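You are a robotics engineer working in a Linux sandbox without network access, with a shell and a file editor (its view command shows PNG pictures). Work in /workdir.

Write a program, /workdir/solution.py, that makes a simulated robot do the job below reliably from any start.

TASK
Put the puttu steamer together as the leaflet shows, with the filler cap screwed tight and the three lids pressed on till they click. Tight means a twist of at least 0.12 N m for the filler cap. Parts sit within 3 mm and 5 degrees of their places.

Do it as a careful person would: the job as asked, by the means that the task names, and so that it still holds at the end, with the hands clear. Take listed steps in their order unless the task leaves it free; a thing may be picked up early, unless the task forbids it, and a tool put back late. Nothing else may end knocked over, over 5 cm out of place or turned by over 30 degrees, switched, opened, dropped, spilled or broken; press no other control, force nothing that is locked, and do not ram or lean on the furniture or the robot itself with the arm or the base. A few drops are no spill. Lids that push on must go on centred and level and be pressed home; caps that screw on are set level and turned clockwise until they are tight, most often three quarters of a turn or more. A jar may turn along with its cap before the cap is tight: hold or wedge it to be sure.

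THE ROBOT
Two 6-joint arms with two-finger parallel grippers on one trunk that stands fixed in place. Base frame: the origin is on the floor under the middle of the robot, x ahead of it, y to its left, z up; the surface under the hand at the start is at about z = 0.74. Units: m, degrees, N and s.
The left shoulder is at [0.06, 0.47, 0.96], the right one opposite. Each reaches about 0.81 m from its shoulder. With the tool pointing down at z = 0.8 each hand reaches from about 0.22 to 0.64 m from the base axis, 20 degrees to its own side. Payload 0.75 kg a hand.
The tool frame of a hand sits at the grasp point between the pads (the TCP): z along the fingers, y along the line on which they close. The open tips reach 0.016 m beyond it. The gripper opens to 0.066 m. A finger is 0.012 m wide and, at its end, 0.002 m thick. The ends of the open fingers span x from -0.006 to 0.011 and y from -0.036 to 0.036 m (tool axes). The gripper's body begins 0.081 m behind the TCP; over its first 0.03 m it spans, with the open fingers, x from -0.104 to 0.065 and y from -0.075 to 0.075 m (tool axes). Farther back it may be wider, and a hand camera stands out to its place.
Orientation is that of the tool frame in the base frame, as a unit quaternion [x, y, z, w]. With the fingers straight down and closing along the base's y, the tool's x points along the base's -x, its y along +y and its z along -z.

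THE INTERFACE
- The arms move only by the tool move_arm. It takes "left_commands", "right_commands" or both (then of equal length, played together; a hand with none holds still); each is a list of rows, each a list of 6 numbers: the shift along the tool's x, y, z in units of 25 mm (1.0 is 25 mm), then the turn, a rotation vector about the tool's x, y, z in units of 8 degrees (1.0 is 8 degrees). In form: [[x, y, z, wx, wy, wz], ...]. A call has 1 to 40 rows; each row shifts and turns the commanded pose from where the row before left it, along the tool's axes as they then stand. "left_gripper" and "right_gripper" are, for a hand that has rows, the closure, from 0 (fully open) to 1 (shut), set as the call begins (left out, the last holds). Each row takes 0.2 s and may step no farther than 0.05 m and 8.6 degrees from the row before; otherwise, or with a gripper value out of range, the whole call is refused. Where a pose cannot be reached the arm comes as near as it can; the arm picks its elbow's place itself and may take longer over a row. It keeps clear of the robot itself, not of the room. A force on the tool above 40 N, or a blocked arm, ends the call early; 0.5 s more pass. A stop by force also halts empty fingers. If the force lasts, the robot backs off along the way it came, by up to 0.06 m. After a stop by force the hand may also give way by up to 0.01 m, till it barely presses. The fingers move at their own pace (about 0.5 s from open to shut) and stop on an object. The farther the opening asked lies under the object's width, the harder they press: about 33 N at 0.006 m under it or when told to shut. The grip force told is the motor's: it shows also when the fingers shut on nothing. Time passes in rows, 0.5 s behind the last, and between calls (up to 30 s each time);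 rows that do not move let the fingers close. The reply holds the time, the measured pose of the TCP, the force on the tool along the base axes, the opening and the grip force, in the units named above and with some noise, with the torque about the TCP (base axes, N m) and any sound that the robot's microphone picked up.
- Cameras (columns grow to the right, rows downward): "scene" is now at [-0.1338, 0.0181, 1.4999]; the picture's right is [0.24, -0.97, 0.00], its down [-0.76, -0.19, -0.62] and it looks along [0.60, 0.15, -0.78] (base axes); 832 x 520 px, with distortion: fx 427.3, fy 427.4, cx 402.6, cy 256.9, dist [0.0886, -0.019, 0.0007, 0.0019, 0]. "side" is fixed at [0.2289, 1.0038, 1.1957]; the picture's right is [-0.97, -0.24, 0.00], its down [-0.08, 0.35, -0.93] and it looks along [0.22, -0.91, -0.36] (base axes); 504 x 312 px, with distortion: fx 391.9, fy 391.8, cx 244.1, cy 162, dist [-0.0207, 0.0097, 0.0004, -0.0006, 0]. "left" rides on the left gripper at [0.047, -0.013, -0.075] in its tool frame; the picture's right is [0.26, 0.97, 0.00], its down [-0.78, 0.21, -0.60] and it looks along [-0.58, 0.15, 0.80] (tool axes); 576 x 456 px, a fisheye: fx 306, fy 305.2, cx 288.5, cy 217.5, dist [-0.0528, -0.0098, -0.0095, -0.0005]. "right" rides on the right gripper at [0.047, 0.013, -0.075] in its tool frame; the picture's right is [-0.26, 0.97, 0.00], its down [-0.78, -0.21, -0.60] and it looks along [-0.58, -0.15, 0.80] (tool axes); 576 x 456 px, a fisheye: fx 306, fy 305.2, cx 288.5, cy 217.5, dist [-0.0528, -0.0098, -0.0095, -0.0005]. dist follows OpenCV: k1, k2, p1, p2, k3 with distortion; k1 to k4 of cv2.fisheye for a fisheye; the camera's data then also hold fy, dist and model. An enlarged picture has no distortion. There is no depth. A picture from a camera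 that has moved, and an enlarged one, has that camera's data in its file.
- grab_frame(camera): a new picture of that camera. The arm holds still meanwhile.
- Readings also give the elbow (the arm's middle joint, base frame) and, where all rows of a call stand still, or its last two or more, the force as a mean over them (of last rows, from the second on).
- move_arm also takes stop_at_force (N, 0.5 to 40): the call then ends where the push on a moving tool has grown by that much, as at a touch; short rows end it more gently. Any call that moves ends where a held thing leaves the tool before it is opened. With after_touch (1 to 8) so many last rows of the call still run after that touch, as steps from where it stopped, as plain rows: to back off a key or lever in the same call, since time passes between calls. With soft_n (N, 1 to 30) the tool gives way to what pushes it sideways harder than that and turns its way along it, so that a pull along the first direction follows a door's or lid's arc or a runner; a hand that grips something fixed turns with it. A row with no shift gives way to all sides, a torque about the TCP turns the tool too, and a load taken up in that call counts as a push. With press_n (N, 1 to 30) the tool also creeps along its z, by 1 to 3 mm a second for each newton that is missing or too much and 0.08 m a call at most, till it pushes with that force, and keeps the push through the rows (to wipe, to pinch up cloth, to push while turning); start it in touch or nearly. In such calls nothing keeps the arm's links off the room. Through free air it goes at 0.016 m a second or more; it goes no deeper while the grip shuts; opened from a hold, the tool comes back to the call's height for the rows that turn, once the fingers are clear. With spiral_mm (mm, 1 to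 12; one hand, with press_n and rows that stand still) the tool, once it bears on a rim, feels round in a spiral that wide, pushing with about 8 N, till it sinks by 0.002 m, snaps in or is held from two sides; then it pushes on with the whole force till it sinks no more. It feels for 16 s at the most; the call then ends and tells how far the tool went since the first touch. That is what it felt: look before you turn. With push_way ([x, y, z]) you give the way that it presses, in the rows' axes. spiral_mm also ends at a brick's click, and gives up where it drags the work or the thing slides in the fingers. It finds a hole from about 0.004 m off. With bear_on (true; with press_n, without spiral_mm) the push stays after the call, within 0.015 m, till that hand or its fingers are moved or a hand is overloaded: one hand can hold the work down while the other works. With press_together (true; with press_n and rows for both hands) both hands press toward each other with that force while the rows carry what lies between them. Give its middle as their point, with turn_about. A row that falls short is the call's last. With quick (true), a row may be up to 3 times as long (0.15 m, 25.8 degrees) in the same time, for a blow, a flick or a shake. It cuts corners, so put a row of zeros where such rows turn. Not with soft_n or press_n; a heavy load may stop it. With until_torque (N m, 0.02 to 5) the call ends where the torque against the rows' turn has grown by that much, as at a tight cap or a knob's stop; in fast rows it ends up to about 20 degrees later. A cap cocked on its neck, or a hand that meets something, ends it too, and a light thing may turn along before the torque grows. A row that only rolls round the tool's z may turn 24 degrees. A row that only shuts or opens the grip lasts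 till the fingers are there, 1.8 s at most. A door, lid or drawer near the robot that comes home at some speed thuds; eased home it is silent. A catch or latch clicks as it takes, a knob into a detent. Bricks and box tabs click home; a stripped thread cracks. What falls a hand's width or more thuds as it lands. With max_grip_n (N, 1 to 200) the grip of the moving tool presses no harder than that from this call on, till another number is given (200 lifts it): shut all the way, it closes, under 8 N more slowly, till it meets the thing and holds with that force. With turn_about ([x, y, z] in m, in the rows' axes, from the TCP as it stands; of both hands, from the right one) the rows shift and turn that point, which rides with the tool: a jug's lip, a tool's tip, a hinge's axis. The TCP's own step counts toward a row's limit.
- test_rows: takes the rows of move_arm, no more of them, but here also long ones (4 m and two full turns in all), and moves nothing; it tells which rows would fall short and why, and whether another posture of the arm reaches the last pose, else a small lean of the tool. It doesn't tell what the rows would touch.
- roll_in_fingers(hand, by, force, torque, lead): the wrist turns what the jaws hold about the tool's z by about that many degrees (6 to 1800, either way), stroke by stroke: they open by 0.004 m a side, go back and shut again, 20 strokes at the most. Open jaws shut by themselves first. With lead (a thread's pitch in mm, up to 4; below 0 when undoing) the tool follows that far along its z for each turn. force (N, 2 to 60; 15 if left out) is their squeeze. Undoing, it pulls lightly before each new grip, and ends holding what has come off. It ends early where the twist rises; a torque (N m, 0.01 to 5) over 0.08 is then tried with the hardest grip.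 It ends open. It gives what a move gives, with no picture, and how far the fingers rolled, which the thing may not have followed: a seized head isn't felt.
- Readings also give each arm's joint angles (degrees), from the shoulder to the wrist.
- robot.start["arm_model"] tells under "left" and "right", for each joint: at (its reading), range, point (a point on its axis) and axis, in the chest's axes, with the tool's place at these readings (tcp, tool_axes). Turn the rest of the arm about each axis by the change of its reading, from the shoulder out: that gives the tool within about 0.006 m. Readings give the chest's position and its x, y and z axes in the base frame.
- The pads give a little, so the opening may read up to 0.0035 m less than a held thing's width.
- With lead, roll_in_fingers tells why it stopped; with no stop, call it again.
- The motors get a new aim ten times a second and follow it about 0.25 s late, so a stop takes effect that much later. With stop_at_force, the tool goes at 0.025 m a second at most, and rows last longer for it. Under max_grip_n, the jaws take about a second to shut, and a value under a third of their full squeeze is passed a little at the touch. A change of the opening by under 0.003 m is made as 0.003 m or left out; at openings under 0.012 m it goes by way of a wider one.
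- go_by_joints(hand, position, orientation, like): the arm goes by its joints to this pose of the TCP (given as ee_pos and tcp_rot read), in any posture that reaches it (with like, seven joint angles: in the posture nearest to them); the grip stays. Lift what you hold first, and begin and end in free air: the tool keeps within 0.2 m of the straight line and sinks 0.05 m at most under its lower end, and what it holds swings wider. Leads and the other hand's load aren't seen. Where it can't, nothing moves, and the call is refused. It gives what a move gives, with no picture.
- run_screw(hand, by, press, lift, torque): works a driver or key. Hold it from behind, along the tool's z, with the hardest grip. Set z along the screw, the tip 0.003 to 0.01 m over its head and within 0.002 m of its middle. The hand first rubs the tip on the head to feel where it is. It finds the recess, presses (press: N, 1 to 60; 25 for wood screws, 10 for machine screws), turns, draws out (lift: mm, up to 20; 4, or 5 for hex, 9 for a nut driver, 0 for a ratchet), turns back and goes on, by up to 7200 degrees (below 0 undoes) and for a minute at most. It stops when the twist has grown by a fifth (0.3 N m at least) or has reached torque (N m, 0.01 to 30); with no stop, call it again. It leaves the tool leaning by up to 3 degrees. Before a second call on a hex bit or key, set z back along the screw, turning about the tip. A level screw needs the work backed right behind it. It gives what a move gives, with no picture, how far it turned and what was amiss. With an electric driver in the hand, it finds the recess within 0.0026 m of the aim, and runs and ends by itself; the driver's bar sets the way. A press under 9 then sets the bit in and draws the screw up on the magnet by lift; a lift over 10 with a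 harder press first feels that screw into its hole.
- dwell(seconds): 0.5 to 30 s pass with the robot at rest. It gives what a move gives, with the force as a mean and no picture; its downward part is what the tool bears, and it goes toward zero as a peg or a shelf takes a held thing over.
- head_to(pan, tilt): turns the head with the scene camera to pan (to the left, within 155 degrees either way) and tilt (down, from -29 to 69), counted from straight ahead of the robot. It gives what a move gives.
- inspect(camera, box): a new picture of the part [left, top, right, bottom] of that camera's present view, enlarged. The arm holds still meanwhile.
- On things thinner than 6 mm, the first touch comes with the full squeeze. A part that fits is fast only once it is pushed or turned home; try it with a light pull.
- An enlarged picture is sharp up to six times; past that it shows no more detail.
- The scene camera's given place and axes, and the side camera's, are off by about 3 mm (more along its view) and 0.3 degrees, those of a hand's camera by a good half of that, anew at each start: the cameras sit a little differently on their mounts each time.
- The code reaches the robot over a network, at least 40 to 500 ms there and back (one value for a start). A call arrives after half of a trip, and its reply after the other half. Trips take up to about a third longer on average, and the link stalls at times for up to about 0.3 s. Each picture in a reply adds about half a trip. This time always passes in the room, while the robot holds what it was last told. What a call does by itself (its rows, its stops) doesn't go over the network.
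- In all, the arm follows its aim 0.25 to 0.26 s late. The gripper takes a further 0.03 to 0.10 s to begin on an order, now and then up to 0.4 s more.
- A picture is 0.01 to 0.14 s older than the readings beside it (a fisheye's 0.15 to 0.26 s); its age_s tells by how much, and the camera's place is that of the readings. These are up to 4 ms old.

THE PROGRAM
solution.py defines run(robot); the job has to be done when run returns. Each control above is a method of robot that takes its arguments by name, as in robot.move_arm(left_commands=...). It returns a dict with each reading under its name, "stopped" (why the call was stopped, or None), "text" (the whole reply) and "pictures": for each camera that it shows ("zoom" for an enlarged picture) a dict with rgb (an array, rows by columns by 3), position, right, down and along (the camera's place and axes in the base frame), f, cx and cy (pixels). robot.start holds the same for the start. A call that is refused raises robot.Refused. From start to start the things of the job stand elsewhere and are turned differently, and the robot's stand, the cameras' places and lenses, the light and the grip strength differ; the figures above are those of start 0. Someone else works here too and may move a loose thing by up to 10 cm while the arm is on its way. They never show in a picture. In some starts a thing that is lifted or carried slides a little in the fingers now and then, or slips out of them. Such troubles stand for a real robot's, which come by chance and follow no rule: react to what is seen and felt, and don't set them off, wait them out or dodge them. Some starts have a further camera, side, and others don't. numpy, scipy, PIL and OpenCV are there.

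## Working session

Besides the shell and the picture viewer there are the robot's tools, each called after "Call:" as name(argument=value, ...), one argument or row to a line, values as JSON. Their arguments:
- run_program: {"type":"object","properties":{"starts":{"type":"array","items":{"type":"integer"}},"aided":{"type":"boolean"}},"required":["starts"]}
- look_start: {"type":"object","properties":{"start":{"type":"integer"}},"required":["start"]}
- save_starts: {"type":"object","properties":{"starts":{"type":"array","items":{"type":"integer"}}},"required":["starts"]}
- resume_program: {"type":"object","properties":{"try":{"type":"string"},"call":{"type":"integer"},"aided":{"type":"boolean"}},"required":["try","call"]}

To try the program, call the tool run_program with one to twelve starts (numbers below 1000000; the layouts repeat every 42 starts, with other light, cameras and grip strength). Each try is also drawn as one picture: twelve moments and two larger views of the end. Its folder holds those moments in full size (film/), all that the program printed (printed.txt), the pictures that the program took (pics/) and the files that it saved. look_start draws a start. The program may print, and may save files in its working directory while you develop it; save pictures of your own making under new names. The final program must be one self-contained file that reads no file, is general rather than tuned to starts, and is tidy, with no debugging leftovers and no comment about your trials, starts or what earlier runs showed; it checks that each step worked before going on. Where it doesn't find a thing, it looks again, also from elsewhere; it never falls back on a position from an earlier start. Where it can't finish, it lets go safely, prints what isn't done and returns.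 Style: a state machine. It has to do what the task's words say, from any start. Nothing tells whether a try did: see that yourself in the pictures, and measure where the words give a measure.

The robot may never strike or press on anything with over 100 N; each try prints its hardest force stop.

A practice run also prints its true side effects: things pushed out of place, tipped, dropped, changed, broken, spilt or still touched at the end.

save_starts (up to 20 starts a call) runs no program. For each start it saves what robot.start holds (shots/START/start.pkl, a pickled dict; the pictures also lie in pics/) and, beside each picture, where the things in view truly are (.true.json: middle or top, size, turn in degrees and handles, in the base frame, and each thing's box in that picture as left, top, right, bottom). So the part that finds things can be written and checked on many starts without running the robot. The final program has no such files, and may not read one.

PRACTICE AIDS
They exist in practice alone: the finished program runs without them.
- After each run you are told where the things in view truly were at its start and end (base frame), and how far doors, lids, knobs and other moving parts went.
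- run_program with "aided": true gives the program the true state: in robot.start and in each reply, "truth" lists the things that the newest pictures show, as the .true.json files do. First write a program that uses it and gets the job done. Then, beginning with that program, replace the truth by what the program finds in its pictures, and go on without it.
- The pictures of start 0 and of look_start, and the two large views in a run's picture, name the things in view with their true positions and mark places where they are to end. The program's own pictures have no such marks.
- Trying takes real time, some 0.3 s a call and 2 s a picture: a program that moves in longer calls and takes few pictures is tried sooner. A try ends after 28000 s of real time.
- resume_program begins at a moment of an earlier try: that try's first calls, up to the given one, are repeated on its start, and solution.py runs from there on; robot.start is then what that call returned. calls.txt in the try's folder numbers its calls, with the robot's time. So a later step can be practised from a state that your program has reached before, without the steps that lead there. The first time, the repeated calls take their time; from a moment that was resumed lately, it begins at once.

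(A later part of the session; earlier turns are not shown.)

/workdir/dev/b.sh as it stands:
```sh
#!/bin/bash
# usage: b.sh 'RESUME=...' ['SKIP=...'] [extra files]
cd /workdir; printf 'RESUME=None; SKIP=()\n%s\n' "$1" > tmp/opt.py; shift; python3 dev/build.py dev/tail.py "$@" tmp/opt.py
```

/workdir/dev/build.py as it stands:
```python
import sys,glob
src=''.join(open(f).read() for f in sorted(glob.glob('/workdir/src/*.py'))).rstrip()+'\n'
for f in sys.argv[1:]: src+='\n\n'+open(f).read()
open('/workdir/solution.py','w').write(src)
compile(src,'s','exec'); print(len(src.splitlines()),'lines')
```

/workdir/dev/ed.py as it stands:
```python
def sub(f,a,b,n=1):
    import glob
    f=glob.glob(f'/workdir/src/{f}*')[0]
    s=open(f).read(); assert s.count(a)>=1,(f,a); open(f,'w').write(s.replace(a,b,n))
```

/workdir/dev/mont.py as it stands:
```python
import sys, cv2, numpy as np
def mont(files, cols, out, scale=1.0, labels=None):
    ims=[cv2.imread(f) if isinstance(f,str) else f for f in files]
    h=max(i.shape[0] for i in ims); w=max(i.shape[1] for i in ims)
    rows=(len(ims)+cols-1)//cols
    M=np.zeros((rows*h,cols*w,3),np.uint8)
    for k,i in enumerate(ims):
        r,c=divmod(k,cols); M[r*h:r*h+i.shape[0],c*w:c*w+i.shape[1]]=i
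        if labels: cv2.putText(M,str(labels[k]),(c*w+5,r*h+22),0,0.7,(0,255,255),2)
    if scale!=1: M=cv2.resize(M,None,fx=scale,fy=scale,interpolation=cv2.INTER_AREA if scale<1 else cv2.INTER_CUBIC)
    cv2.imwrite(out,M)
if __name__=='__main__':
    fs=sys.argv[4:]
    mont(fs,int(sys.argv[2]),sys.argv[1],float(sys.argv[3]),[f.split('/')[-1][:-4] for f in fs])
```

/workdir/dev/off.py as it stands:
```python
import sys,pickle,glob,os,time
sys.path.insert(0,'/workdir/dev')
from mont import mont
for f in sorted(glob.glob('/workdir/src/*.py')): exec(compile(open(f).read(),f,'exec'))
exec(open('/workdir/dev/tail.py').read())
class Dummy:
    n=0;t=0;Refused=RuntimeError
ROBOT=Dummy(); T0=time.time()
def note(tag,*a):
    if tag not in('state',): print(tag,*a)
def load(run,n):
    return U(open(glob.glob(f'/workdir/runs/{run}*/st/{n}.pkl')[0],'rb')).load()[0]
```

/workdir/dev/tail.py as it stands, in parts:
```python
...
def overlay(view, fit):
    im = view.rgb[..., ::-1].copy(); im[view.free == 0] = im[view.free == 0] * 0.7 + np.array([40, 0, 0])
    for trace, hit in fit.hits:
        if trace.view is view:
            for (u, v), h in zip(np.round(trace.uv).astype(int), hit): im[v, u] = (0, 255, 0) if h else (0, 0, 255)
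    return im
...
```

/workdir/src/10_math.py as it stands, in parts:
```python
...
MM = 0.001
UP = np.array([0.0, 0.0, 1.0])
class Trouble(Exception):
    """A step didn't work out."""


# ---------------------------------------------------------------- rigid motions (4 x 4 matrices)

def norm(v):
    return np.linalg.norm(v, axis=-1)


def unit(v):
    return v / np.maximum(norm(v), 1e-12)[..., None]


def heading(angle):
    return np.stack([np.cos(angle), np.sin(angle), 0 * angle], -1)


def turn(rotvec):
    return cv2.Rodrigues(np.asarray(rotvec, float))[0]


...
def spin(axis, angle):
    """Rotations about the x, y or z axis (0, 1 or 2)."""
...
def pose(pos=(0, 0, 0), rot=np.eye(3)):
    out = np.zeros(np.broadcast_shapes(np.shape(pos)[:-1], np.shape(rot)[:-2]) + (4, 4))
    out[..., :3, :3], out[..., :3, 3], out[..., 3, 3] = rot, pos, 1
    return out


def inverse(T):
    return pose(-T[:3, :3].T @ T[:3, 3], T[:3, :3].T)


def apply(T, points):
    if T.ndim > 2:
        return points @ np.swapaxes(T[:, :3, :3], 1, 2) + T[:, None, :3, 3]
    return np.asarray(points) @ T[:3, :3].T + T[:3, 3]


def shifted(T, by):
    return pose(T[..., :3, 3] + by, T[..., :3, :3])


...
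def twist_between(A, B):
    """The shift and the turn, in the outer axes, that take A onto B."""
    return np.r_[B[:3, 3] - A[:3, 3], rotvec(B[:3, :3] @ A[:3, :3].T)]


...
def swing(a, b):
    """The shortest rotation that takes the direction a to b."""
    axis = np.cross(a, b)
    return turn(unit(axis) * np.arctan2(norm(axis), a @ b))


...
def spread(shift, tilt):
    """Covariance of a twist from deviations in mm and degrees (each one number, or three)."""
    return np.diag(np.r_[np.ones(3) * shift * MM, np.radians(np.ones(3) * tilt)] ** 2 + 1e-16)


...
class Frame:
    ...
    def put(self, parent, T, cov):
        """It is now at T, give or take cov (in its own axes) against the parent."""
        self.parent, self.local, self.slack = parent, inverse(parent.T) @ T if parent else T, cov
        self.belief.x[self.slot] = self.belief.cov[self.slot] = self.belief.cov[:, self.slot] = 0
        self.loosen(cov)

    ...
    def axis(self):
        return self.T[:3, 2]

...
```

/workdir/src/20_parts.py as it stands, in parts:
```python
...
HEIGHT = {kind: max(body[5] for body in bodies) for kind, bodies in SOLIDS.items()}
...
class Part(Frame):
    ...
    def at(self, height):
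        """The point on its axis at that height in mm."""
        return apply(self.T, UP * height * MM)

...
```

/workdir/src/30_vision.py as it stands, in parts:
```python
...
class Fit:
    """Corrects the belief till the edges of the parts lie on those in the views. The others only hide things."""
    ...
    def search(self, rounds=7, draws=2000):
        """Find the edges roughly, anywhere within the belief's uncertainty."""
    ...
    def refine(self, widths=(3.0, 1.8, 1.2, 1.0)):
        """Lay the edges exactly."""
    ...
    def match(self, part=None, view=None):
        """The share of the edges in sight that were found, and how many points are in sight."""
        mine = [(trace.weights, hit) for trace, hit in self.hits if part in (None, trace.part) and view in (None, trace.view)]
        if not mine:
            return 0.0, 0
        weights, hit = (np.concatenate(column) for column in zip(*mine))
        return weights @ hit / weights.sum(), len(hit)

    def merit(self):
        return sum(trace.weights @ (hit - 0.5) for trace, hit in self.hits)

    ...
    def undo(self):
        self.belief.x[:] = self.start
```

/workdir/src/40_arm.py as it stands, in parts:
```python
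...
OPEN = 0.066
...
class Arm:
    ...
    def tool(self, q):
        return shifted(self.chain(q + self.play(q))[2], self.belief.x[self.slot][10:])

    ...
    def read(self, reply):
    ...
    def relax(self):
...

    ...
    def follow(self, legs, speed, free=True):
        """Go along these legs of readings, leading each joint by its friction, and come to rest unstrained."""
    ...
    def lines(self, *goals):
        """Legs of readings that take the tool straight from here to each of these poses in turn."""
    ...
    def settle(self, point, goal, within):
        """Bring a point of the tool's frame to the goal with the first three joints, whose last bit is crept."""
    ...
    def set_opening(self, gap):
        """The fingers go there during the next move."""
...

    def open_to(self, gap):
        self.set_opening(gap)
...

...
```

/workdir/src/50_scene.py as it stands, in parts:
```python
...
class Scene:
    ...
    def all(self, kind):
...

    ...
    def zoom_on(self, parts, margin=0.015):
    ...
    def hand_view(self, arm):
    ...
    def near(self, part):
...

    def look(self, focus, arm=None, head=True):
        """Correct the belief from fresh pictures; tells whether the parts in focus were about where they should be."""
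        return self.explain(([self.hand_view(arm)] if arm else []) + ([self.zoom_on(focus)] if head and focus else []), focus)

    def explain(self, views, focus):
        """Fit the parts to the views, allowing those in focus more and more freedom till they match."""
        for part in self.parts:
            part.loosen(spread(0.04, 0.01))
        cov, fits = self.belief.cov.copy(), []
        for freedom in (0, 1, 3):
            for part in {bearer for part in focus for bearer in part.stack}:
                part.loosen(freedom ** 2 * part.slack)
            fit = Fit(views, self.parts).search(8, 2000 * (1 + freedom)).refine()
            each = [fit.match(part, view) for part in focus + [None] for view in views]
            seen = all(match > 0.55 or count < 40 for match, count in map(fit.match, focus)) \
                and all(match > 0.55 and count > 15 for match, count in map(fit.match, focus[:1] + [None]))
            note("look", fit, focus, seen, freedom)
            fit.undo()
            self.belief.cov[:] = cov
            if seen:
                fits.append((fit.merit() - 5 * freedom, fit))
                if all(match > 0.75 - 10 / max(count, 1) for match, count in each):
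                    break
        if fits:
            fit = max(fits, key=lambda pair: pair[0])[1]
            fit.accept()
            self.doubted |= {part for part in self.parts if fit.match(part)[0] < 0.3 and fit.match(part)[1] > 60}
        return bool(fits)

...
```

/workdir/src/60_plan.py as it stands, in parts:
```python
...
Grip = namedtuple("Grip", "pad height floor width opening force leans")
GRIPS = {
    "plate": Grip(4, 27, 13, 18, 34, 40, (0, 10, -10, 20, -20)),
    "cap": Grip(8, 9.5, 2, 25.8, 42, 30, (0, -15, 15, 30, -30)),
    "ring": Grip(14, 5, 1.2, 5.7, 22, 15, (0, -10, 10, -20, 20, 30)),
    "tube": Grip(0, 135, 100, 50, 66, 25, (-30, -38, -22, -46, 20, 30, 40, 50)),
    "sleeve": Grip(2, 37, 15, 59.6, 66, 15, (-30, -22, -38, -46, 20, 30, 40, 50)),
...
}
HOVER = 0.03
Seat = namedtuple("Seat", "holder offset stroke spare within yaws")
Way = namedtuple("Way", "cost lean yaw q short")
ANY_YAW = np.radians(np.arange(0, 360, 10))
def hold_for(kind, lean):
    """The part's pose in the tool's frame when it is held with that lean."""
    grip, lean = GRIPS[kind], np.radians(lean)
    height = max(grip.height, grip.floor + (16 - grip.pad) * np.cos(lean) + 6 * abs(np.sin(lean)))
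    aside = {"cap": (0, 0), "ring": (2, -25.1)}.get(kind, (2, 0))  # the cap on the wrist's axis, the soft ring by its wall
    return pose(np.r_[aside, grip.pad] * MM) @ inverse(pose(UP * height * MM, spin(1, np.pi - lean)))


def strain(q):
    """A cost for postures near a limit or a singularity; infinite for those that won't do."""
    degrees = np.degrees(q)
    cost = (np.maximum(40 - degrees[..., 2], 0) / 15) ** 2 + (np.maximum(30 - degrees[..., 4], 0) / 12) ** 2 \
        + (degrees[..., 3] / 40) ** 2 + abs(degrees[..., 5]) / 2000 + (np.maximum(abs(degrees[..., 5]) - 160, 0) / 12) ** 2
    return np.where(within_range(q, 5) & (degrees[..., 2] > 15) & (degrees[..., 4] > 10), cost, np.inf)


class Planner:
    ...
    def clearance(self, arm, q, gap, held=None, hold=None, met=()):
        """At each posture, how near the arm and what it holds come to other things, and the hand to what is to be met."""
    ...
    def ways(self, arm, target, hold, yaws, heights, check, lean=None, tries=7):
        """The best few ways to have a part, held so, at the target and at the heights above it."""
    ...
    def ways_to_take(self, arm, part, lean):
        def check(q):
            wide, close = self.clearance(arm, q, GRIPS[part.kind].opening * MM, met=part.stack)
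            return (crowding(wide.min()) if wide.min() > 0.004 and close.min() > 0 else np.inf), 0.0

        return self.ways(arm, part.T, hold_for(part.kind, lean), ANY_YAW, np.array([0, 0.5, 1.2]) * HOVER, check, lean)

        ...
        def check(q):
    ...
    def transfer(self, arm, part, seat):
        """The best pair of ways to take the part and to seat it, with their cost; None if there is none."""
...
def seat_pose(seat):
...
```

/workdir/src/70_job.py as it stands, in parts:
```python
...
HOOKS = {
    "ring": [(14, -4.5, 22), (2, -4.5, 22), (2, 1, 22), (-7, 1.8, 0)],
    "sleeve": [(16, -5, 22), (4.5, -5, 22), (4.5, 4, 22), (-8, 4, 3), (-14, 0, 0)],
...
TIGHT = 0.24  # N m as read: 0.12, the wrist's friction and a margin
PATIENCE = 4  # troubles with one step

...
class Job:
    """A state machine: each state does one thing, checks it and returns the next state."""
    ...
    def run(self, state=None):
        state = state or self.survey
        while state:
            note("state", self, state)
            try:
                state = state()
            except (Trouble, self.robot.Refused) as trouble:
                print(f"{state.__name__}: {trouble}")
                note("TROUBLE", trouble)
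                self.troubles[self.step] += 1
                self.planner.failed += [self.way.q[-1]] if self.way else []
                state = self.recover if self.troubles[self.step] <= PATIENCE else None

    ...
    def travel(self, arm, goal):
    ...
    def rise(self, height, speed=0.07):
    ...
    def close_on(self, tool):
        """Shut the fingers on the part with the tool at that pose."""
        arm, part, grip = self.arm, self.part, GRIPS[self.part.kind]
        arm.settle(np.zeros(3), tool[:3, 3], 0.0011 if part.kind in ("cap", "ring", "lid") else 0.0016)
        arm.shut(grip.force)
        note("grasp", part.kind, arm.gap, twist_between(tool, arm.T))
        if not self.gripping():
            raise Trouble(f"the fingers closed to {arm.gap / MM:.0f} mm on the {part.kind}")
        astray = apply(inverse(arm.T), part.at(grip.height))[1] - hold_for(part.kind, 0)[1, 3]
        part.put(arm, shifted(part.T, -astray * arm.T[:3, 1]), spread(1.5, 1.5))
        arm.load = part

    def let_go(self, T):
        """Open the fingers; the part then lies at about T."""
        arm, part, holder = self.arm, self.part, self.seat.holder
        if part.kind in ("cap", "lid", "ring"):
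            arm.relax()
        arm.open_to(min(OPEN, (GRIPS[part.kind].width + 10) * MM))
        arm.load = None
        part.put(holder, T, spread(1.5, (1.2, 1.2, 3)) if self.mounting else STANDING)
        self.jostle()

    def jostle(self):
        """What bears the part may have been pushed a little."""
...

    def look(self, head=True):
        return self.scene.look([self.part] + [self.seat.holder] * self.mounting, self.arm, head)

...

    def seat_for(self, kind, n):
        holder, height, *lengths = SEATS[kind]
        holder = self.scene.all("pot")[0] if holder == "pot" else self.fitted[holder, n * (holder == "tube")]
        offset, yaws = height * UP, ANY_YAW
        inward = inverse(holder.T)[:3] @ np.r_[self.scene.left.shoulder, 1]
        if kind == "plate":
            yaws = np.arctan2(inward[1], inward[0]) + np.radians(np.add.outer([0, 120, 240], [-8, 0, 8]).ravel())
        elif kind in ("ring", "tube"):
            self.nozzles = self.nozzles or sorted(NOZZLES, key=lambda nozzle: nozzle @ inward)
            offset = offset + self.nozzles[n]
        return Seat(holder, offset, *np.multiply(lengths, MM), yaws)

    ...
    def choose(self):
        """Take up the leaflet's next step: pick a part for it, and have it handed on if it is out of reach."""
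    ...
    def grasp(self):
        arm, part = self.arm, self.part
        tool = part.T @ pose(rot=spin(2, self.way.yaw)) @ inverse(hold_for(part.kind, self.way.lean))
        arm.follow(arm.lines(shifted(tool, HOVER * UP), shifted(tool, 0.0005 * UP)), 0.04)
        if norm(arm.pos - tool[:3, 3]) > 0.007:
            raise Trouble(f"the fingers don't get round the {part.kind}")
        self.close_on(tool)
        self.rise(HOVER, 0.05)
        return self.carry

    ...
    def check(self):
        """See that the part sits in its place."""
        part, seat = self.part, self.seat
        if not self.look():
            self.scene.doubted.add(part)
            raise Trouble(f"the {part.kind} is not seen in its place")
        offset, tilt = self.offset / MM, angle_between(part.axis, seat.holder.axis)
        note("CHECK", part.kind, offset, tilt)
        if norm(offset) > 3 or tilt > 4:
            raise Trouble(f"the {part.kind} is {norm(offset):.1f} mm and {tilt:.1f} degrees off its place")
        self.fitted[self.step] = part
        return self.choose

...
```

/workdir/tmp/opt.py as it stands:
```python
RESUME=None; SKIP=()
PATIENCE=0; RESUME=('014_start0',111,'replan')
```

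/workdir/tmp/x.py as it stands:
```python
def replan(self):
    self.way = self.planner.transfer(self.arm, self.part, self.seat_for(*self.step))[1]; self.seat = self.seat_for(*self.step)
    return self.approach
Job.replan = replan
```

View /workdir/tmp/m.png

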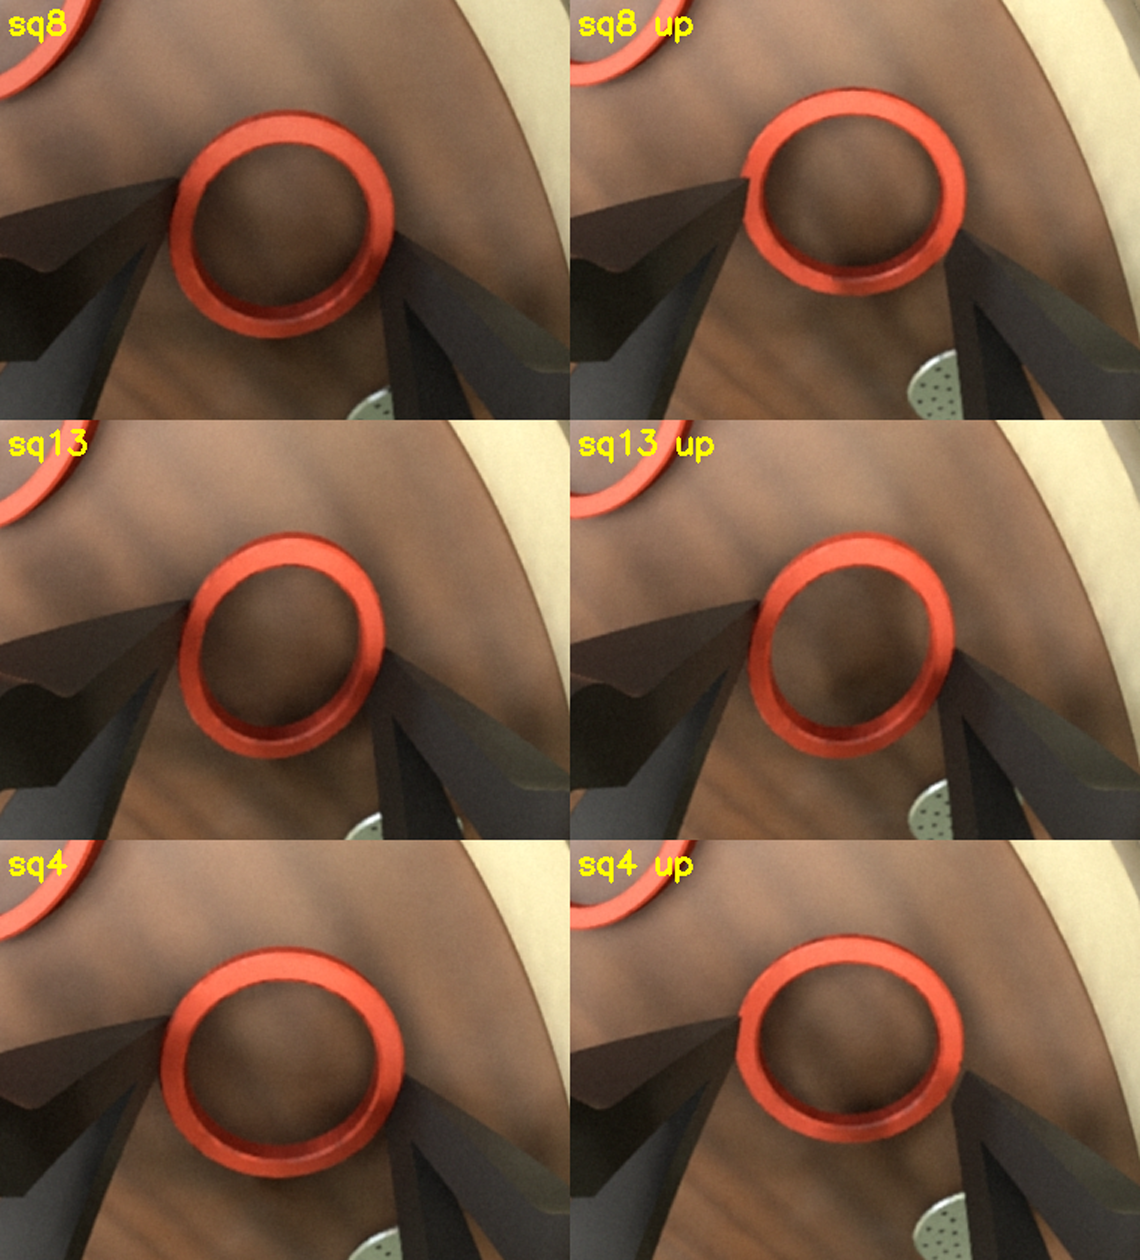

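```bash
cd /workdir
python3 - <<'E'
exec(open('dev/ed.py').read())
sub('50','''    def look(self, focus, arm=None, head=True):
        """Correct the belief from fresh pictures; tells whether the parts in focus were about where they should be."""
        return self.explain(([self.hand_view(arm)] if arm else []) + ([self.zoom_on(focus)] if head and focus else []), focus)

    def explain(self, views, focus):
        """Fit the parts to the views, allowing those in focus more and more freedom till they match."""
''','''    def look(self, focus, arm=None, head=True, least=0.55, else_at=()):
        """Correct the belief from fresh pictures; tells whether the parts in focus were about where they should be,
        or the first of them at one of the other poses given."""
        views = ([self.hand_view(arm)] if arm else []) + ([self.zoom_on(focus)] if head and focus else [])
        if len(else_at):
            self.pick_pose(views, focus[0], [focus[0].T] + list(else_at))
        return self.explain(views, focus, least)

    def pick_pose(self, views, part, poses):
        """Put a part at the pose near which it fits the views best; the first will do if it fits well."""
        merits = []
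        for T in poses:
            part.put(part.parent, T, part.slack)
            fit = Fit(views, [part], self.near(part)).search(5, 600).refine((2.0, 1.3, 1.0))
            merits.append(fit.merit())
            fit.undo()
            note("pose", part.kind, fit.match(), merits[-1])
            if fit.match()[0] > 0.85 and fit.match()[1] > 60:
                break
        part.put(part.parent, poses[np.argmax(merits)], part.slack)

    def explain(self, views, focus, least):
        """Fit the parts to the views, allowing those in focus more and more freedom till they match."""
''')
sub('50','''                and all(match > 0.55 and count > 15 for match, count in map(fit.match, focus[:1] + [None]))''',
'''                and all(match > least and count > 15 for match, count in map(fit.match, focus[:1])) and fit.match()[0] > 0.55''')
sub('60','''def strain(q):''','''def presented(part):
    """The pose in which the fingers take a part, and the turns about its axis to choose from."""
    if part.kind != "ring" or part.axis[2] > 0.98:
        return part.T, ANY_YAW
    high = unit(-part.axis * (1, 1, 0))  # a ring that leans is taken by its high side, and the pinch levels it
    level = np.column_stack([np.cross(high, UP), high, UP])
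    pinched = part.middle + RING_WALL * MM * swing(UP, part.axis) @ high
    return pose(pinched - (RING_WALL * high + HEIGHT["ring"] / 2 * UP) * MM, level), np.radians([0, 10, -10, 20, -20])


def strain(q):''')
sub('60','''HOVER = 0.03
''','''HOVER = 0.03
RING_WALL = 25.1
''')
sub('60','(2, -25.1)','(2, -RING_WALL)')
sub('60','''        return self.ways(arm, part.T, hold_for(part.kind, lean), ANY_YAW, np.array''','''        target, yaws = presented(part)
        return self.ways(arm, target, hold_for(part.kind, lean), yaws, np.array''')
sub('60','Grip(14, 5, 1.2, 5.7, 22, 15,','Grip(14, 5, 1.2, 5.7, 22, 200,')
sub('60','''wide.min() > 0.004 and close.min() > 0 else''','''wide.min() > 0.004 and close.min() > -0.001 else''')
sub('70','tool = part.T @ pose(rot=spin(2, self.way.yaw))','tool = presented(part)[0] @ pose(rot=spin(2, self.way.yaw))')
sub('70','''        astray = apply(inverse(arm.T), part.at(grip.height))[1] - hold_for(part.kind, 0)[1, 3]
        part.put(arm, shifted(part.T, -astray * arm.T[:3, 1]), spread(1.5, 1.5))''','''        T = presented(part)[0]
        astray = apply(inverse(arm.T) @ T, grip.height * MM * UP)[1] - hold_for(part.kind, 0)[1, 3]
        part.put(arm, shifted(T, -astray * arm.T[:3, 1]), spread(1.5, 1.5))''')
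sub('70','''        if part.kind in ("cap", "lid", "ring"):
            arm.relax()
        arm.open_to(min(OPEN, (GRIPS[part.kind].width + 10) * MM))''','''        if part.kind in ("cap", "lid"):
            arm.relax()
        arm.open_to(min(OPEN, (GRIPS[part.kind].width + (24 if part.kind == "ring" else 10)) * MM))''')
sub('70','(-7, 1.8, 0)]','(-3, 1.5, 0)]')
sub('70','''    def look(self, head=True):
        return self.scene.look([self.part] + [self.seat.holder] * self.mounting, self.arm, head)''',
'''    def look(self, **options):
        return self.scene.look([self.part] + [self.seat.holder] * self.mounting, self.arm, **options)''')
sub('70','''        if not self.look():
            self.scene.doubted.add(part)
            raise Trouble(f"the {part.kind} is not seen in its place")''','''        if not self.look(least=0.72, else_at=self.caught_poses()):
            self.scene.doubted.add(part)
            raise Trouble(f"the {part.kind} is not seen in its place")''')
sub('70','''    def seat_for(self''','''    def caught_poses(self):
        """How the part may lie if it was caught on its way down to the seat."""
        seat, kind = seat_pose(self.seat), self.part.kind
        if kind == "ring":
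            return [seat @ pose((10 * UP - 1.5 * high) * MM, turn(np.radians(22) * np.cross(high, UP)))
                    for high in heading(np.radians(np.arange(0, 360, 20)))]
        return [shifted(seat, height * UP) for height in np.arange(0.006, self.seat.stroke + 0.003, 0.006)]

    def seat_for(self''')
sub('70','''        if norm(offset) > 3 or tilt > 4:
            raise Trouble(f"the {part.kind} is {norm(offset):.1f} mm and {tilt:.1f} degrees off its place")
        self.fitted[self.step] = part
        return self.choose''','''        if norm(offset) > 3 or tilt > 4:
            raise Misfit(f"the {part.kind} is {norm(offset):.1f} mm and {tilt:.1f} degrees off its place")
        self.fitted[self.step] = part
        return self.choose''')
sub('10','''    """A step didn't work out."""
''','''    """A step didn't work out."""


class Misfit(Trouble):
    """A part was let go and is seen to sit badly."""
''')
sub('70','''                state = self.recover if self.troubles[self.step] <= PATIENCE else None''','''                state = self.choose if isinstance(trouble, Misfit) else self.recover
                state = state if self.troubles[self.step] <= PATIENCE else None''')
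E
cat > tmp/t.py <<'E'
exec(open('dev/off.py').read())
import json
def pic(run,name):
    d=json.load(open(glob.glob(f'runs/{run}*/pics/{name}.json')[0])); d['rgb']=cv2.imread(glob.glob(f'runs/{run}*/pics/{name}.png')[0])[...,::-1].copy(); return d
print(json.load(open('runs/020_start0/pics/205_zoom.json')))
print(json.load(open('runs/020_start0/pics/204_left.json')))
E
python3 tmp/t.py; ls runs/021_start0/pics | head -50 | tr '\n' ' '; ls runs/021_start0/st | tr '\n' ' '
```

```text
{'position': [-0.1322, 0.0128, 1.5005], 'right': [0.1696, -0.9855, 0.0], 'down': [-0.7683, -0.1322, -0.6263], 'along': [0.6172, 0.1062, -0.7796], 'f': 2564.1, 'cx': 464.5, 'cy': 348.4, 'age_s': 0.041}
{'position': [0.364, 0.1797, 0.9765], 'right': [-0.1879, 0.976, 0.1103], 'down': [0.7533, 0.0711, 0.6538], 'along': [0.6303, 0.2059, -0.7486], 'f': 306.0, 'cx': 288.5, 'cy': 217.5, 'fy': 305.2, 'dist': [-0.0528, -0.0098, -0.0095, -0.0005], 'model': 'fisheye', 'age_s': 0.165}
141_left.json 141_left.png 143_left.json 143_left.png 150_left.json 150_left.png 151_zoom.json 151_zoom.png 160_left.json 160_left.png 161_zoom.json 161_zoom.png 164_left.json 164_left.png 171_left.json 171_left.png 172_zoom.json 172_zoom.png 181_left.json 181_left.png 182_zoom.json 182_zoom.png 184_left.json 184_left.png 190_left.json 190_left.png 191_zoom.json 191_zoom.png 200_left.json 200_left.png 201_zoom.json 201_zoom.png 203_left.json 203_left.png 209_left.json 209_left.png 210_zoom.json 210_zoom.png 217_left.json 217_left.png 218_zoom.json 218_zoom.png 221_right.json 221_right.png 228_right.json 228_right.png 229_zoom.json 229_zoom.png 237_left.json 237_left.png 111.pkl 113.pkl 117.pkl 118.pkl 121.pkl 124.pkl 127.pkl 129.pkl 131.pkl 135.pkl 136.pkl 139.pkl 142.pkl 145.pkl 147.pkl 149.pkl 152.pkl 153.pkl 156.pkl 159.pkl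 162.pkl 164.pkl 166.pkl 169.pkl 170.pkl 173.pkl 174.pkl 175.pkl 177.pkl 179.pkl 182.pkl 186.pkl 187.pkl 190.pkl 191.pkl 193.pkl 196.pkl 199.pkl 200.pkl 211.pkl 213.pkl 
```

```bash
cd /workdir; cat >> dev/off.py <<'E'
import json
def pics_of(run):
    d=glob.glob(f'/workdir/runs/{run}*')[0]
    calls=[int(l.split()[0]) for l in open(d+'/calls.txt') if l.split() and l.split()[0].isdigit() and l.split()[-1] in ('grab_frame','inspect')]
    files=sorted((f for f in glob.glob(d+'/pics/*.png') if not os.path.basename(f).startswith('000')),key=lambda f:int(os.path.basename(f).split('_')[0]))
    return dict(zip(calls[-len(files):],files))
def pic(f):
    d=json.load(open(f[:-4]+'.json')); d['rgb']=cv2.imread(f)[...,::-1].copy(); return d
def replay(run,n):
    """job at state n; pictures are served from the run, in order"""
    job=load(run,n); files=[f for k,f in sorted(pics_of(run).items()) if k>n]
    def serve(**k):
        f=files.pop(0); return {'pictures':{f[:-4].split('_')[-1]:pic(f)}}
    ROBOT.grab_frame=ROBOT.inspect=serve
    return job
_note=note
def note(tag,*a):
    if tag=='look':
        fit,focus,good,lvl=a
        mont([overlay(v,fit) for v in fit.views],2,'/workdir/tmp/m.png')
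        print('look',good,lvl,' | '.join('%.2f/%d'%fit.match(None,v)+''.join(' %s %.2f/%d'%((p.kind,)+fit.match(p,v)) for p in focus) for v in fit.views))
    else: _note(tag,*a)
E
cat > tmp/t.py <<'E'
exec(open('dev/off.py').read())
for run,n in (('018',134),('019',158),('020',166),('021',145),('021',162)):
    j=replay(run,n); t=time.time()
    try: j.check()
    except Trouble as e: print(e)
    print(run,n,j.part.axis,time.time()-t)
    if j.part.axis[2]<.98:
        try: j.choose(); print(j.way.yaw,j.way.lean,np.degrees(j.way.q[0]))
        except Trouble as e: print(e)
E
python3 tmp/t.py | grep -v ^pose
```

```text
look True 0 0.88/741 ring 0.87/190 plate 0.81/132 | 0.92/1254 ring 0.89/174 plate 0.93/823
CHECK ring [ 0.3  -0.05 10.53] 21.54524483897005
the ring is 10.5 mm and 21.5 degrees off its place
018 134 [-0.24  0.28  0.93] 2.578831434249878
plans [(1.7, 'left', array([0.49, 0.13, 0.85]), 0)]
-0.3490658503988659 0 [-41.24  60.91  35.21   3.57  82.89 121.42]
look True 0 0.88/868 ring 0.76/180 plate 0.92/332 | 0.91/1258 ring 0.93/245 plate 0.89/670
CHECK ring [-0.48 -0.03 10.21] 18.202271527199162
the ring is 10.2 mm and 18.2 degrees off its place
019 158 [ 0.31 -0.06  0.95] 1.8920955657958984
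plans [(1.1, 'left', array([0.41, 0.08, 0.85]), 0)]
-0.3490658503988659 0 [ -49.67   45.3    64.22    3.61   69.67 -104.92]
look True 0 0.84/817 ring 0.71/184 plate 0.84/312 | 0.89/1682 ring 0.73/290 plate 0.93/748
CHECK ring [-0.08 -0.23 11.16] 22.995502353779035
the ring is 11.2 mm and 23.0 degrees off its place
020 166 [-0.12 -0.37  0.92] 1.6321251392364502
plans [(1.0, 'left', array([0.41, 0.18, 0.85]), 0)]
-0.17453292519943295 0 [-38.69  36.83  78.26   3.59  64.17  -5.93]
look True 0 0.89/858 ring 0.91/164 plate 0.91/319 | 0.89/1394 ring 0.80/294 plate 0.92/729
CHECK ring [-0.64  0.18 11.98] 26.527467977439887
the ring is 12.0 mm and 26.5 degrees off its place
021 145 [-0.45 -0.04  0.89] 2.714150905609131
plans [(1.0, 'left', array([0.42, 0.08, 0.85]), 0)]
0.0 0 [-47.18  54.11  47.32   3.62  77.61  42.15]
look True 0 0.80/852 ring 0.90/162 plate 0.85/334 | 0.86/1645 ring 0.92/225 plate 0.91/785
CHECK ring [ 0.19 -0.01  0.01] 0.42698516145324084
021 162 [-0.01  0.    1.  ] 1.2675201892852783
```

```bash
cd /workdir; sed -i 's/np.radians(\[0, 10, -10, 20, -20\])/np.radians([0, 8, -8])/' src/60_plan.py; dev/b.sh "PATIENCE=1; RESUME=('014_start0',111,'replan')" tmp/x.py
```

```text
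1714 lines
```

Call:
resume_program(
  try="014_start0",
  call=111,
)

```text
start 0: the program ran to its end; ended at 327 s after 35 calls; force stops 0; side effects: none; picture: runs/022_start0/film.png
truly, at the start (base frame, m): puttu pot middle [0.442, 0.128, 0.794], turned 90.0 degrees; nozzle plate middle [0.467, 0.346, 0.774], turned -75.0 degrees; sealing ring middle [0.294, 0.418, 0.755], turned 90.0 degrees; puttu tube middle [0.553, -0.045, 0.827], turned -80.0 degrees; coir sleeve middle [0.407, -0.032, 0.777], turned 90.0 degrees; stemmed sieve middle [0.538, 0.524, 0.814], turned -74.0 degrees; sealing ring middle [0.306, 0.328, 0.755], turned 175.0 degrees; puttu tube middle [0.517, -0.127, 0.827], turned 90.0 degrees; coir sleeve middle [0.426, -0.13, 0.777], turned -176.0 degrees; stemmed sieve middle [0.444, 0.538, 0.814], turned 5.0 degrees; sealing ring middle [0.294, 0.238, 0.755], turned 90.0 degrees; puttu tube middle [0.53, -0.276, 0.827], turned 45.0 degrees; coir sleeve middle [0.428, -0.265, 0.777], turned -129.0 degrees; stemmed sieve middle [0.301, 0.5, 0.814], turned 70.0 degrees; filler cap middle [0.286, 0.167, 0.759], turned 113.0 degrees; tube lid middle [0.287, 0.014, 0.765], turned 64.0 degrees
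truly, at the end (base frame, m): puttu pot middle [0.439, 0.129, 0.794], turned 87.0 degrees; nozzle plate middle [0.438, 0.13, 0.852], turned -89.0 degrees; sealing ring middle [0.491, 0.132, 0.843], turned 45.0 degrees; puttu tube middle [0.553, -0.045, 0.827], turned -80.0 degrees; coir sleeve middle [0.407, -0.032, 0.777], turned 90.0 degrees; stemmed sieve middle [0.538, 0.524, 0.814], turned -74.0 degrees; sealing ring middle [0.413, 0.084, 0.853], turned 163.0 degrees; puttu tube middle [0.517, -0.127, 0.827], turned 90.0 degrees; coir sleeve middle [0.426, -0.13, 0.777], turned -177.0 degrees; stemmed sieve middle [0.444, 0.538, 0.814], turned 5.0 degrees; sealing ring middle [0.294, 0.238, 0.755], turned 90.0 degrees; puttu tube middle [0.53, -0.276, 0.827], turned 45.0 degrees; coir sleeve middle [0.428, -0.265, 0.777], turned -129.0 degrees; stemmed sieve middle [0.301, 0.5, 0.814], turned 70.0 degrees; filler cap middle [0.438, 0.13, 0.873], turned -156.0 degrees; tube lid middle [0.287, 0.014, 0.765], turned 64.0 degrees
check: the ring is 9.5 mm and 15.7 degrees off its place
choose: no way to bring a ring to its place
todo [('ring', 1)] 14 wall 128
```

```bash
cd /workdir; cut -c1-190 runs/022_start0/log.txt | grep -v "followed\|state\|settle\|pose"; python3 dev/mont.py tmp/m.png 2 0.85 $(ls runs/022_start0/ov/* | tail -4)
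```

```text
 113  251.6 look True 0 0.90/225 ring 0.90/194 u 1.5 low:
 117  260.9 grasp ring 0.0051 [-0.24  0.   -0.09  0.03  0.29 -0.25]
 118  263.7 way 1.104 [-42.21  58.92  38.84   3.61  81.73 150.93] 0.0204
 121  268.6 look True 0 0.89/719 ring 0.80/164 plate 0.93/119 | 0.93/1081 ring 1.00/85 plate 0.93/774 u 1.8 low:
 121  268.6 seen [ 1.02  0.66 41.7 ] [ 2.35  0.02 42.51] 0.8641
 123  276.4 hook [0.12 5.57 0.98] [-0.63  1.03 -1.06  0.2   0.13  0.  ] [ 1.5 -0.5 -0.8]
 124  278.8 hook [-0.55  0.53  1.13] [-0.24  1.3  -0.96  0.43  0.33  0.02] [ 4.4 -2.6  0.2]
 125  282.3 hook [-1.29 -0.37 -0.78] [-1.    1.08  2.24  0.    0.12 -0.  ] [-8.2  7.1 -2.5]
 129  286.2 look True 0 0.89/872 ring 0.89/127 plate 0.89/298 | 0.91/1249 ring 0.89/147 plate 0.92/849 u 2.0 low:
 129  286.2 CHECK ring [ 1.23  0.77 -0.91] 0.7435
 129  286.2 plans [(1.0, 'left', array([0.3 , 0.33, 0.75]), 0)]
 131  292.7 look True 0 0.95/231 ring 0.96/193 u 1.0 low:
 134  300.3 grasp ring 0.0051 [-1.18  0.55 -0.14  0.26  0.53 -0.1 ]
 135  303.0 way 1.0063 [-46.86  53.61  48.77   3.43  77.42  36.17] 0.0204
 138  307.7 look True 0 0.87/850 ring 0.85/164 plate 0.92/313 | 0.92/1314 ring 0.96/261 plate 0.92/715 u 2.5 low:
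 138  307.7 seen [ 0.31 -0.18 40.16] [ 0.19  1.73 40.77] 0.8086
 140  315.5 hook [-5.11  0.1   1.39] [-0.6   0.76 -0.66  0.17  0.19 -0.06] [ 2.7 -4.6  0. ]
 141  317.8 hook [-0.05  0.04  0.79] [-0.93 -0.3  -1.27  0.26  0.2  -0.1 ] [-0.2  1.2 -2.9]
 142  321.3 hook [ 1.34  0.39 -1.52] [-0.12  0.16  1.46 -0.01  0.05  0.07] [-0.2  0.6 -0.8]
 146  325.3 look False 0 0.88/1162 ring 0.77/192 plate 0.92/359 | 0.81/1283 ring 0.40/237 plate 0.91/693 u 2.7 low:ring 0.56/429
 146  325.3 look True 1 0.89/1166 ring 0.82/189 plate 0.92/361 | 0.91/1310 ring 0.89/239 plate 0.90/719 u 4.6 low:
 146  325.3 CHECK ring [-0.86 -0.4   9.41] 15.6878
 146  325.3 TROUBLE the ring is 9.5 mm and 15.7 degrees off its place
 146  325.3 TROUBLE no way to bring a ring to its place
```

View /workdir/tmp/m.png

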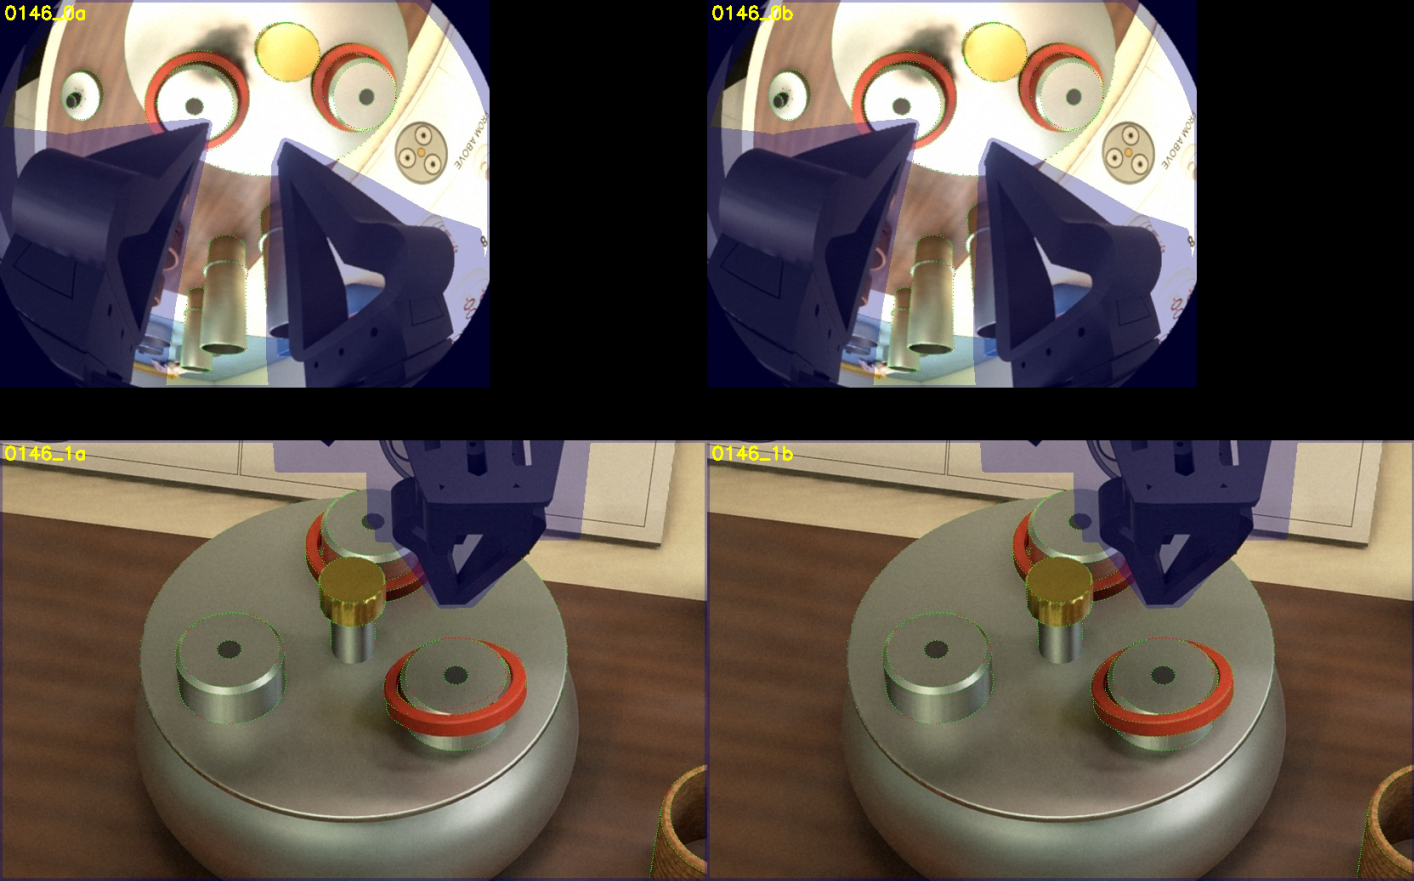

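```bash
cd /workdir; python3 - <<'E'
exec(open('dev/ed.py').read())
sub('10','''    """A step didn't work out."""


class Misfit(Trouble):
    """A part was let go and is seen to sit badly."""
''','''    """A step didn't work out; remedy is the state to go on with, if one is known."""

    def __init__(self, what, remedy=None):
        super().__init__(what)
        self.remedy = remedy
''')
sub('70','''                state = self.choose if isinstance(trouble, Misfit) else self.recover
                state = state if self.troubles[self.step] <= PATIENCE else None''','''                state = (getattr(trouble, "remedy", None) or self.recover) if self.troubles[self.step] <= PATIENCE else None''')
sub('70','''            raise Misfit(f"the {part.kind} is {norm(offset):.1f} mm and {tilt:.1f} degrees off its place")
        self.fitted[self.step] = part
        return self.choose
''','''            jammed = part.kind == "ring" and not self.planner.ways_to_take(self.arm, part, 0)
            raise Trouble(f"the {part.kind} is {norm(offset):.1f} mm and {tilt:.1f} degrees off its place",
                          self.tamp if jammed else self.choose)
        self.fitted[self.step] = part
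        return self.choose

    def tamp(self):
        """Push a ring that is jammed on its nozzle down, with a fingertip on either side."""
        arm, part, target = self.arm, self.part, seat_pose(self.seat)
        straddle, high = inverse(pose(UP * 7 * MM, spin(1, np.pi)) @ pose((-2 * MM, 0, -16 * MM))), unit(-part.axis * (1, 1, 0))

        def check(q):
            wide = self.planner.clearance(arm, q, STRADDLE, met=part.stack)[0].min()
            return (3 * (arm.tool(q[0])[:3, 0] @ high) ** 2 + abs(q[0, 5] - arm.q[5]) / 2 if wide > 0.003 else np.inf), 0.0

        ways = self.planner.ways(arm, target, straddle, ANY_YAW, np.array([0, 0.02, 0.035]), check, 0, 36)
        if not ways:
            raise Trouble("no way to push the ring down")
        down, above = arm.tool(ways[0].q[:2])
        arm.set_opening(STRADDLE)
        self.travel(arm, ways[0].q[-1])
        arm.follow(arm.lines(above), 0.03)
        arm.settle(straddle[:3, 3], apply(above, straddle[:3, 3]), 0.0009)
        arm.follow(arm.lines(down), 0.02, free=False)
        note("tamp", twist_between(down, arm.T)[:3] / MM, arm.force)
        part.put(self.seat.holder, target, part.slack)
        self.jostle()
        self.rise(0.04)
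        return self.check
''')
sub('70','PATIENCE = 4','STRADDLE = 0.047  # an opening that passes a nozzle and meets its ring\nPATIENCE = 4')
sub('70','(-3, 1.5, 0)]','(-4.5, 1.8, 3)]')
sub('60','close.min() > -0.001 else','close.min() > 0 else')
E
cat > tmp/x.py <<'E'
def replan(self):
    self.way = self.planner.transfer(self.arm, self.part, self.seat_for(*self.step))[1]; self.seat = self.seat_for(*self.step)
    return self.approach
Job.replan = replan
E
cat > tmp/t.py <<'E'
exec(open('dev/off.py').read())
j=load('022',146); print(j.planner.ways_to_take(j.arm,j.part,0))
def stop(arm,q): print(np.degrees(q),np.degrees(arm.q)); raise SystemExit
j.travel=stop; j.tamp()
E
python3 tmp/t.py;  dev/b.sh "PATIENCE=2; RESUME=('014_start0',111,'replan')" tmp/x.py
```

```text
[]
[-49.11  49.36  52.81   3.64  77.03  -6.33] [-47.15  52.34  45.53   4.16  81.55  35.82]
1740 lines
```

Call:
resume_program(
  try="014_start0",
  call=111,
)

```text
start 0: the program ran to its end; ended at 1017 s after 330 calls; force stops 0; side effects: pu lid is still touched; picture: runs/023_start0/film.png
truly, at the start (base frame, m): puttu pot middle [0.442, 0.128, 0.794], turned 90.0 degrees; nozzle plate middle [0.467, 0.346, 0.774], turned -75.0 degrees; sealing ring middle [0.294, 0.418, 0.755], turned 90.0 degrees; puttu tube middle [0.553, -0.045, 0.827], turned -80.0 degrees; coir sleeve middle [0.407, -0.032, 0.777], turned 90.0 degrees; stemmed sieve middle [0.538, 0.524, 0.814], turned -74.0 degrees; sealing ring middle [0.306, 0.328, 0.755], turned 175.0 degrees; puttu tube middle [0.517, -0.127, 0.827], turned 90.0 degrees; coir sleeve middle [0.426, -0.13, 0.777], turned -176.0 degrees; stemmed sieve middle [0.444, 0.538, 0.814], turned 5.0 degrees; sealing ring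 middle [0.294, 0.238, 0.755], turned 90.0 degrees; puttu tube middle [0.53, -0.276, 0.827], turned 45.0 degrees; coir sleeve middle [0.428, -0.265, 0.777], turned -129.0 degrees; stemmed sieve middle [0.301, 0.5, 0.814], turned 70.0 degrees; filler cap middle [0.286, 0.167, 0.759], turned 113.0 degrees; tube lid middle [0.287, 0.014, 0.765], turned 64.0 degrees
truly, at the end (base frame, m): puttu pot middle [0.442, 0.128, 0.794], turned 91.0 degrees; nozzle plate middle [0.443, 0.127, 0.852], turned -83.0 degrees; sealing ring middle [0.495, 0.134, 0.843], turned 42.0 degrees; puttu tube middle [0.493, 0.129, 0.951], turned -112.0 degrees; coir sleeve middle [0.493, 0.128, 0.946], turned 37.0 degrees; stemmed sieve middle [0.41, 0.167, 0.922], turned -57.0 degrees; sealing ring middle [0.423, 0.079, 0.843], turned 149.0 degrees; puttu tube middle [0.423, 0.079, 0.922], turned 137.0 degrees; coir sleeve middle [0.424, 0.079, 0.917], turned -100.0 degrees; stemmed sieve middle [0.422, 0.08, 0.922], turned 51.0 degrees; sealing ring middle [0.412, 0.168, 0.843], turned 83.0 degrees; puttu tube middle [0.412, 0.167, 0.922], turned 100.0 degrees; coir sleeve middle [0.412, 0.167, 0.917], turned -154.0 degrees; stemmed sieve middle [0.492, 0.133, 0.922], turned 137.0 degrees; filler cap middle [0.443, 0.127, 0.873], turned -150.0 degrees; tube lid middle [0.495, 0.132, 1.031], turned 40.0 degrees
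press: the lid doesn't click
align: the lid is not seen in the hand
align: the lid is not seen in the hand
todo [('lid', 0)] 3 wall 1626
```

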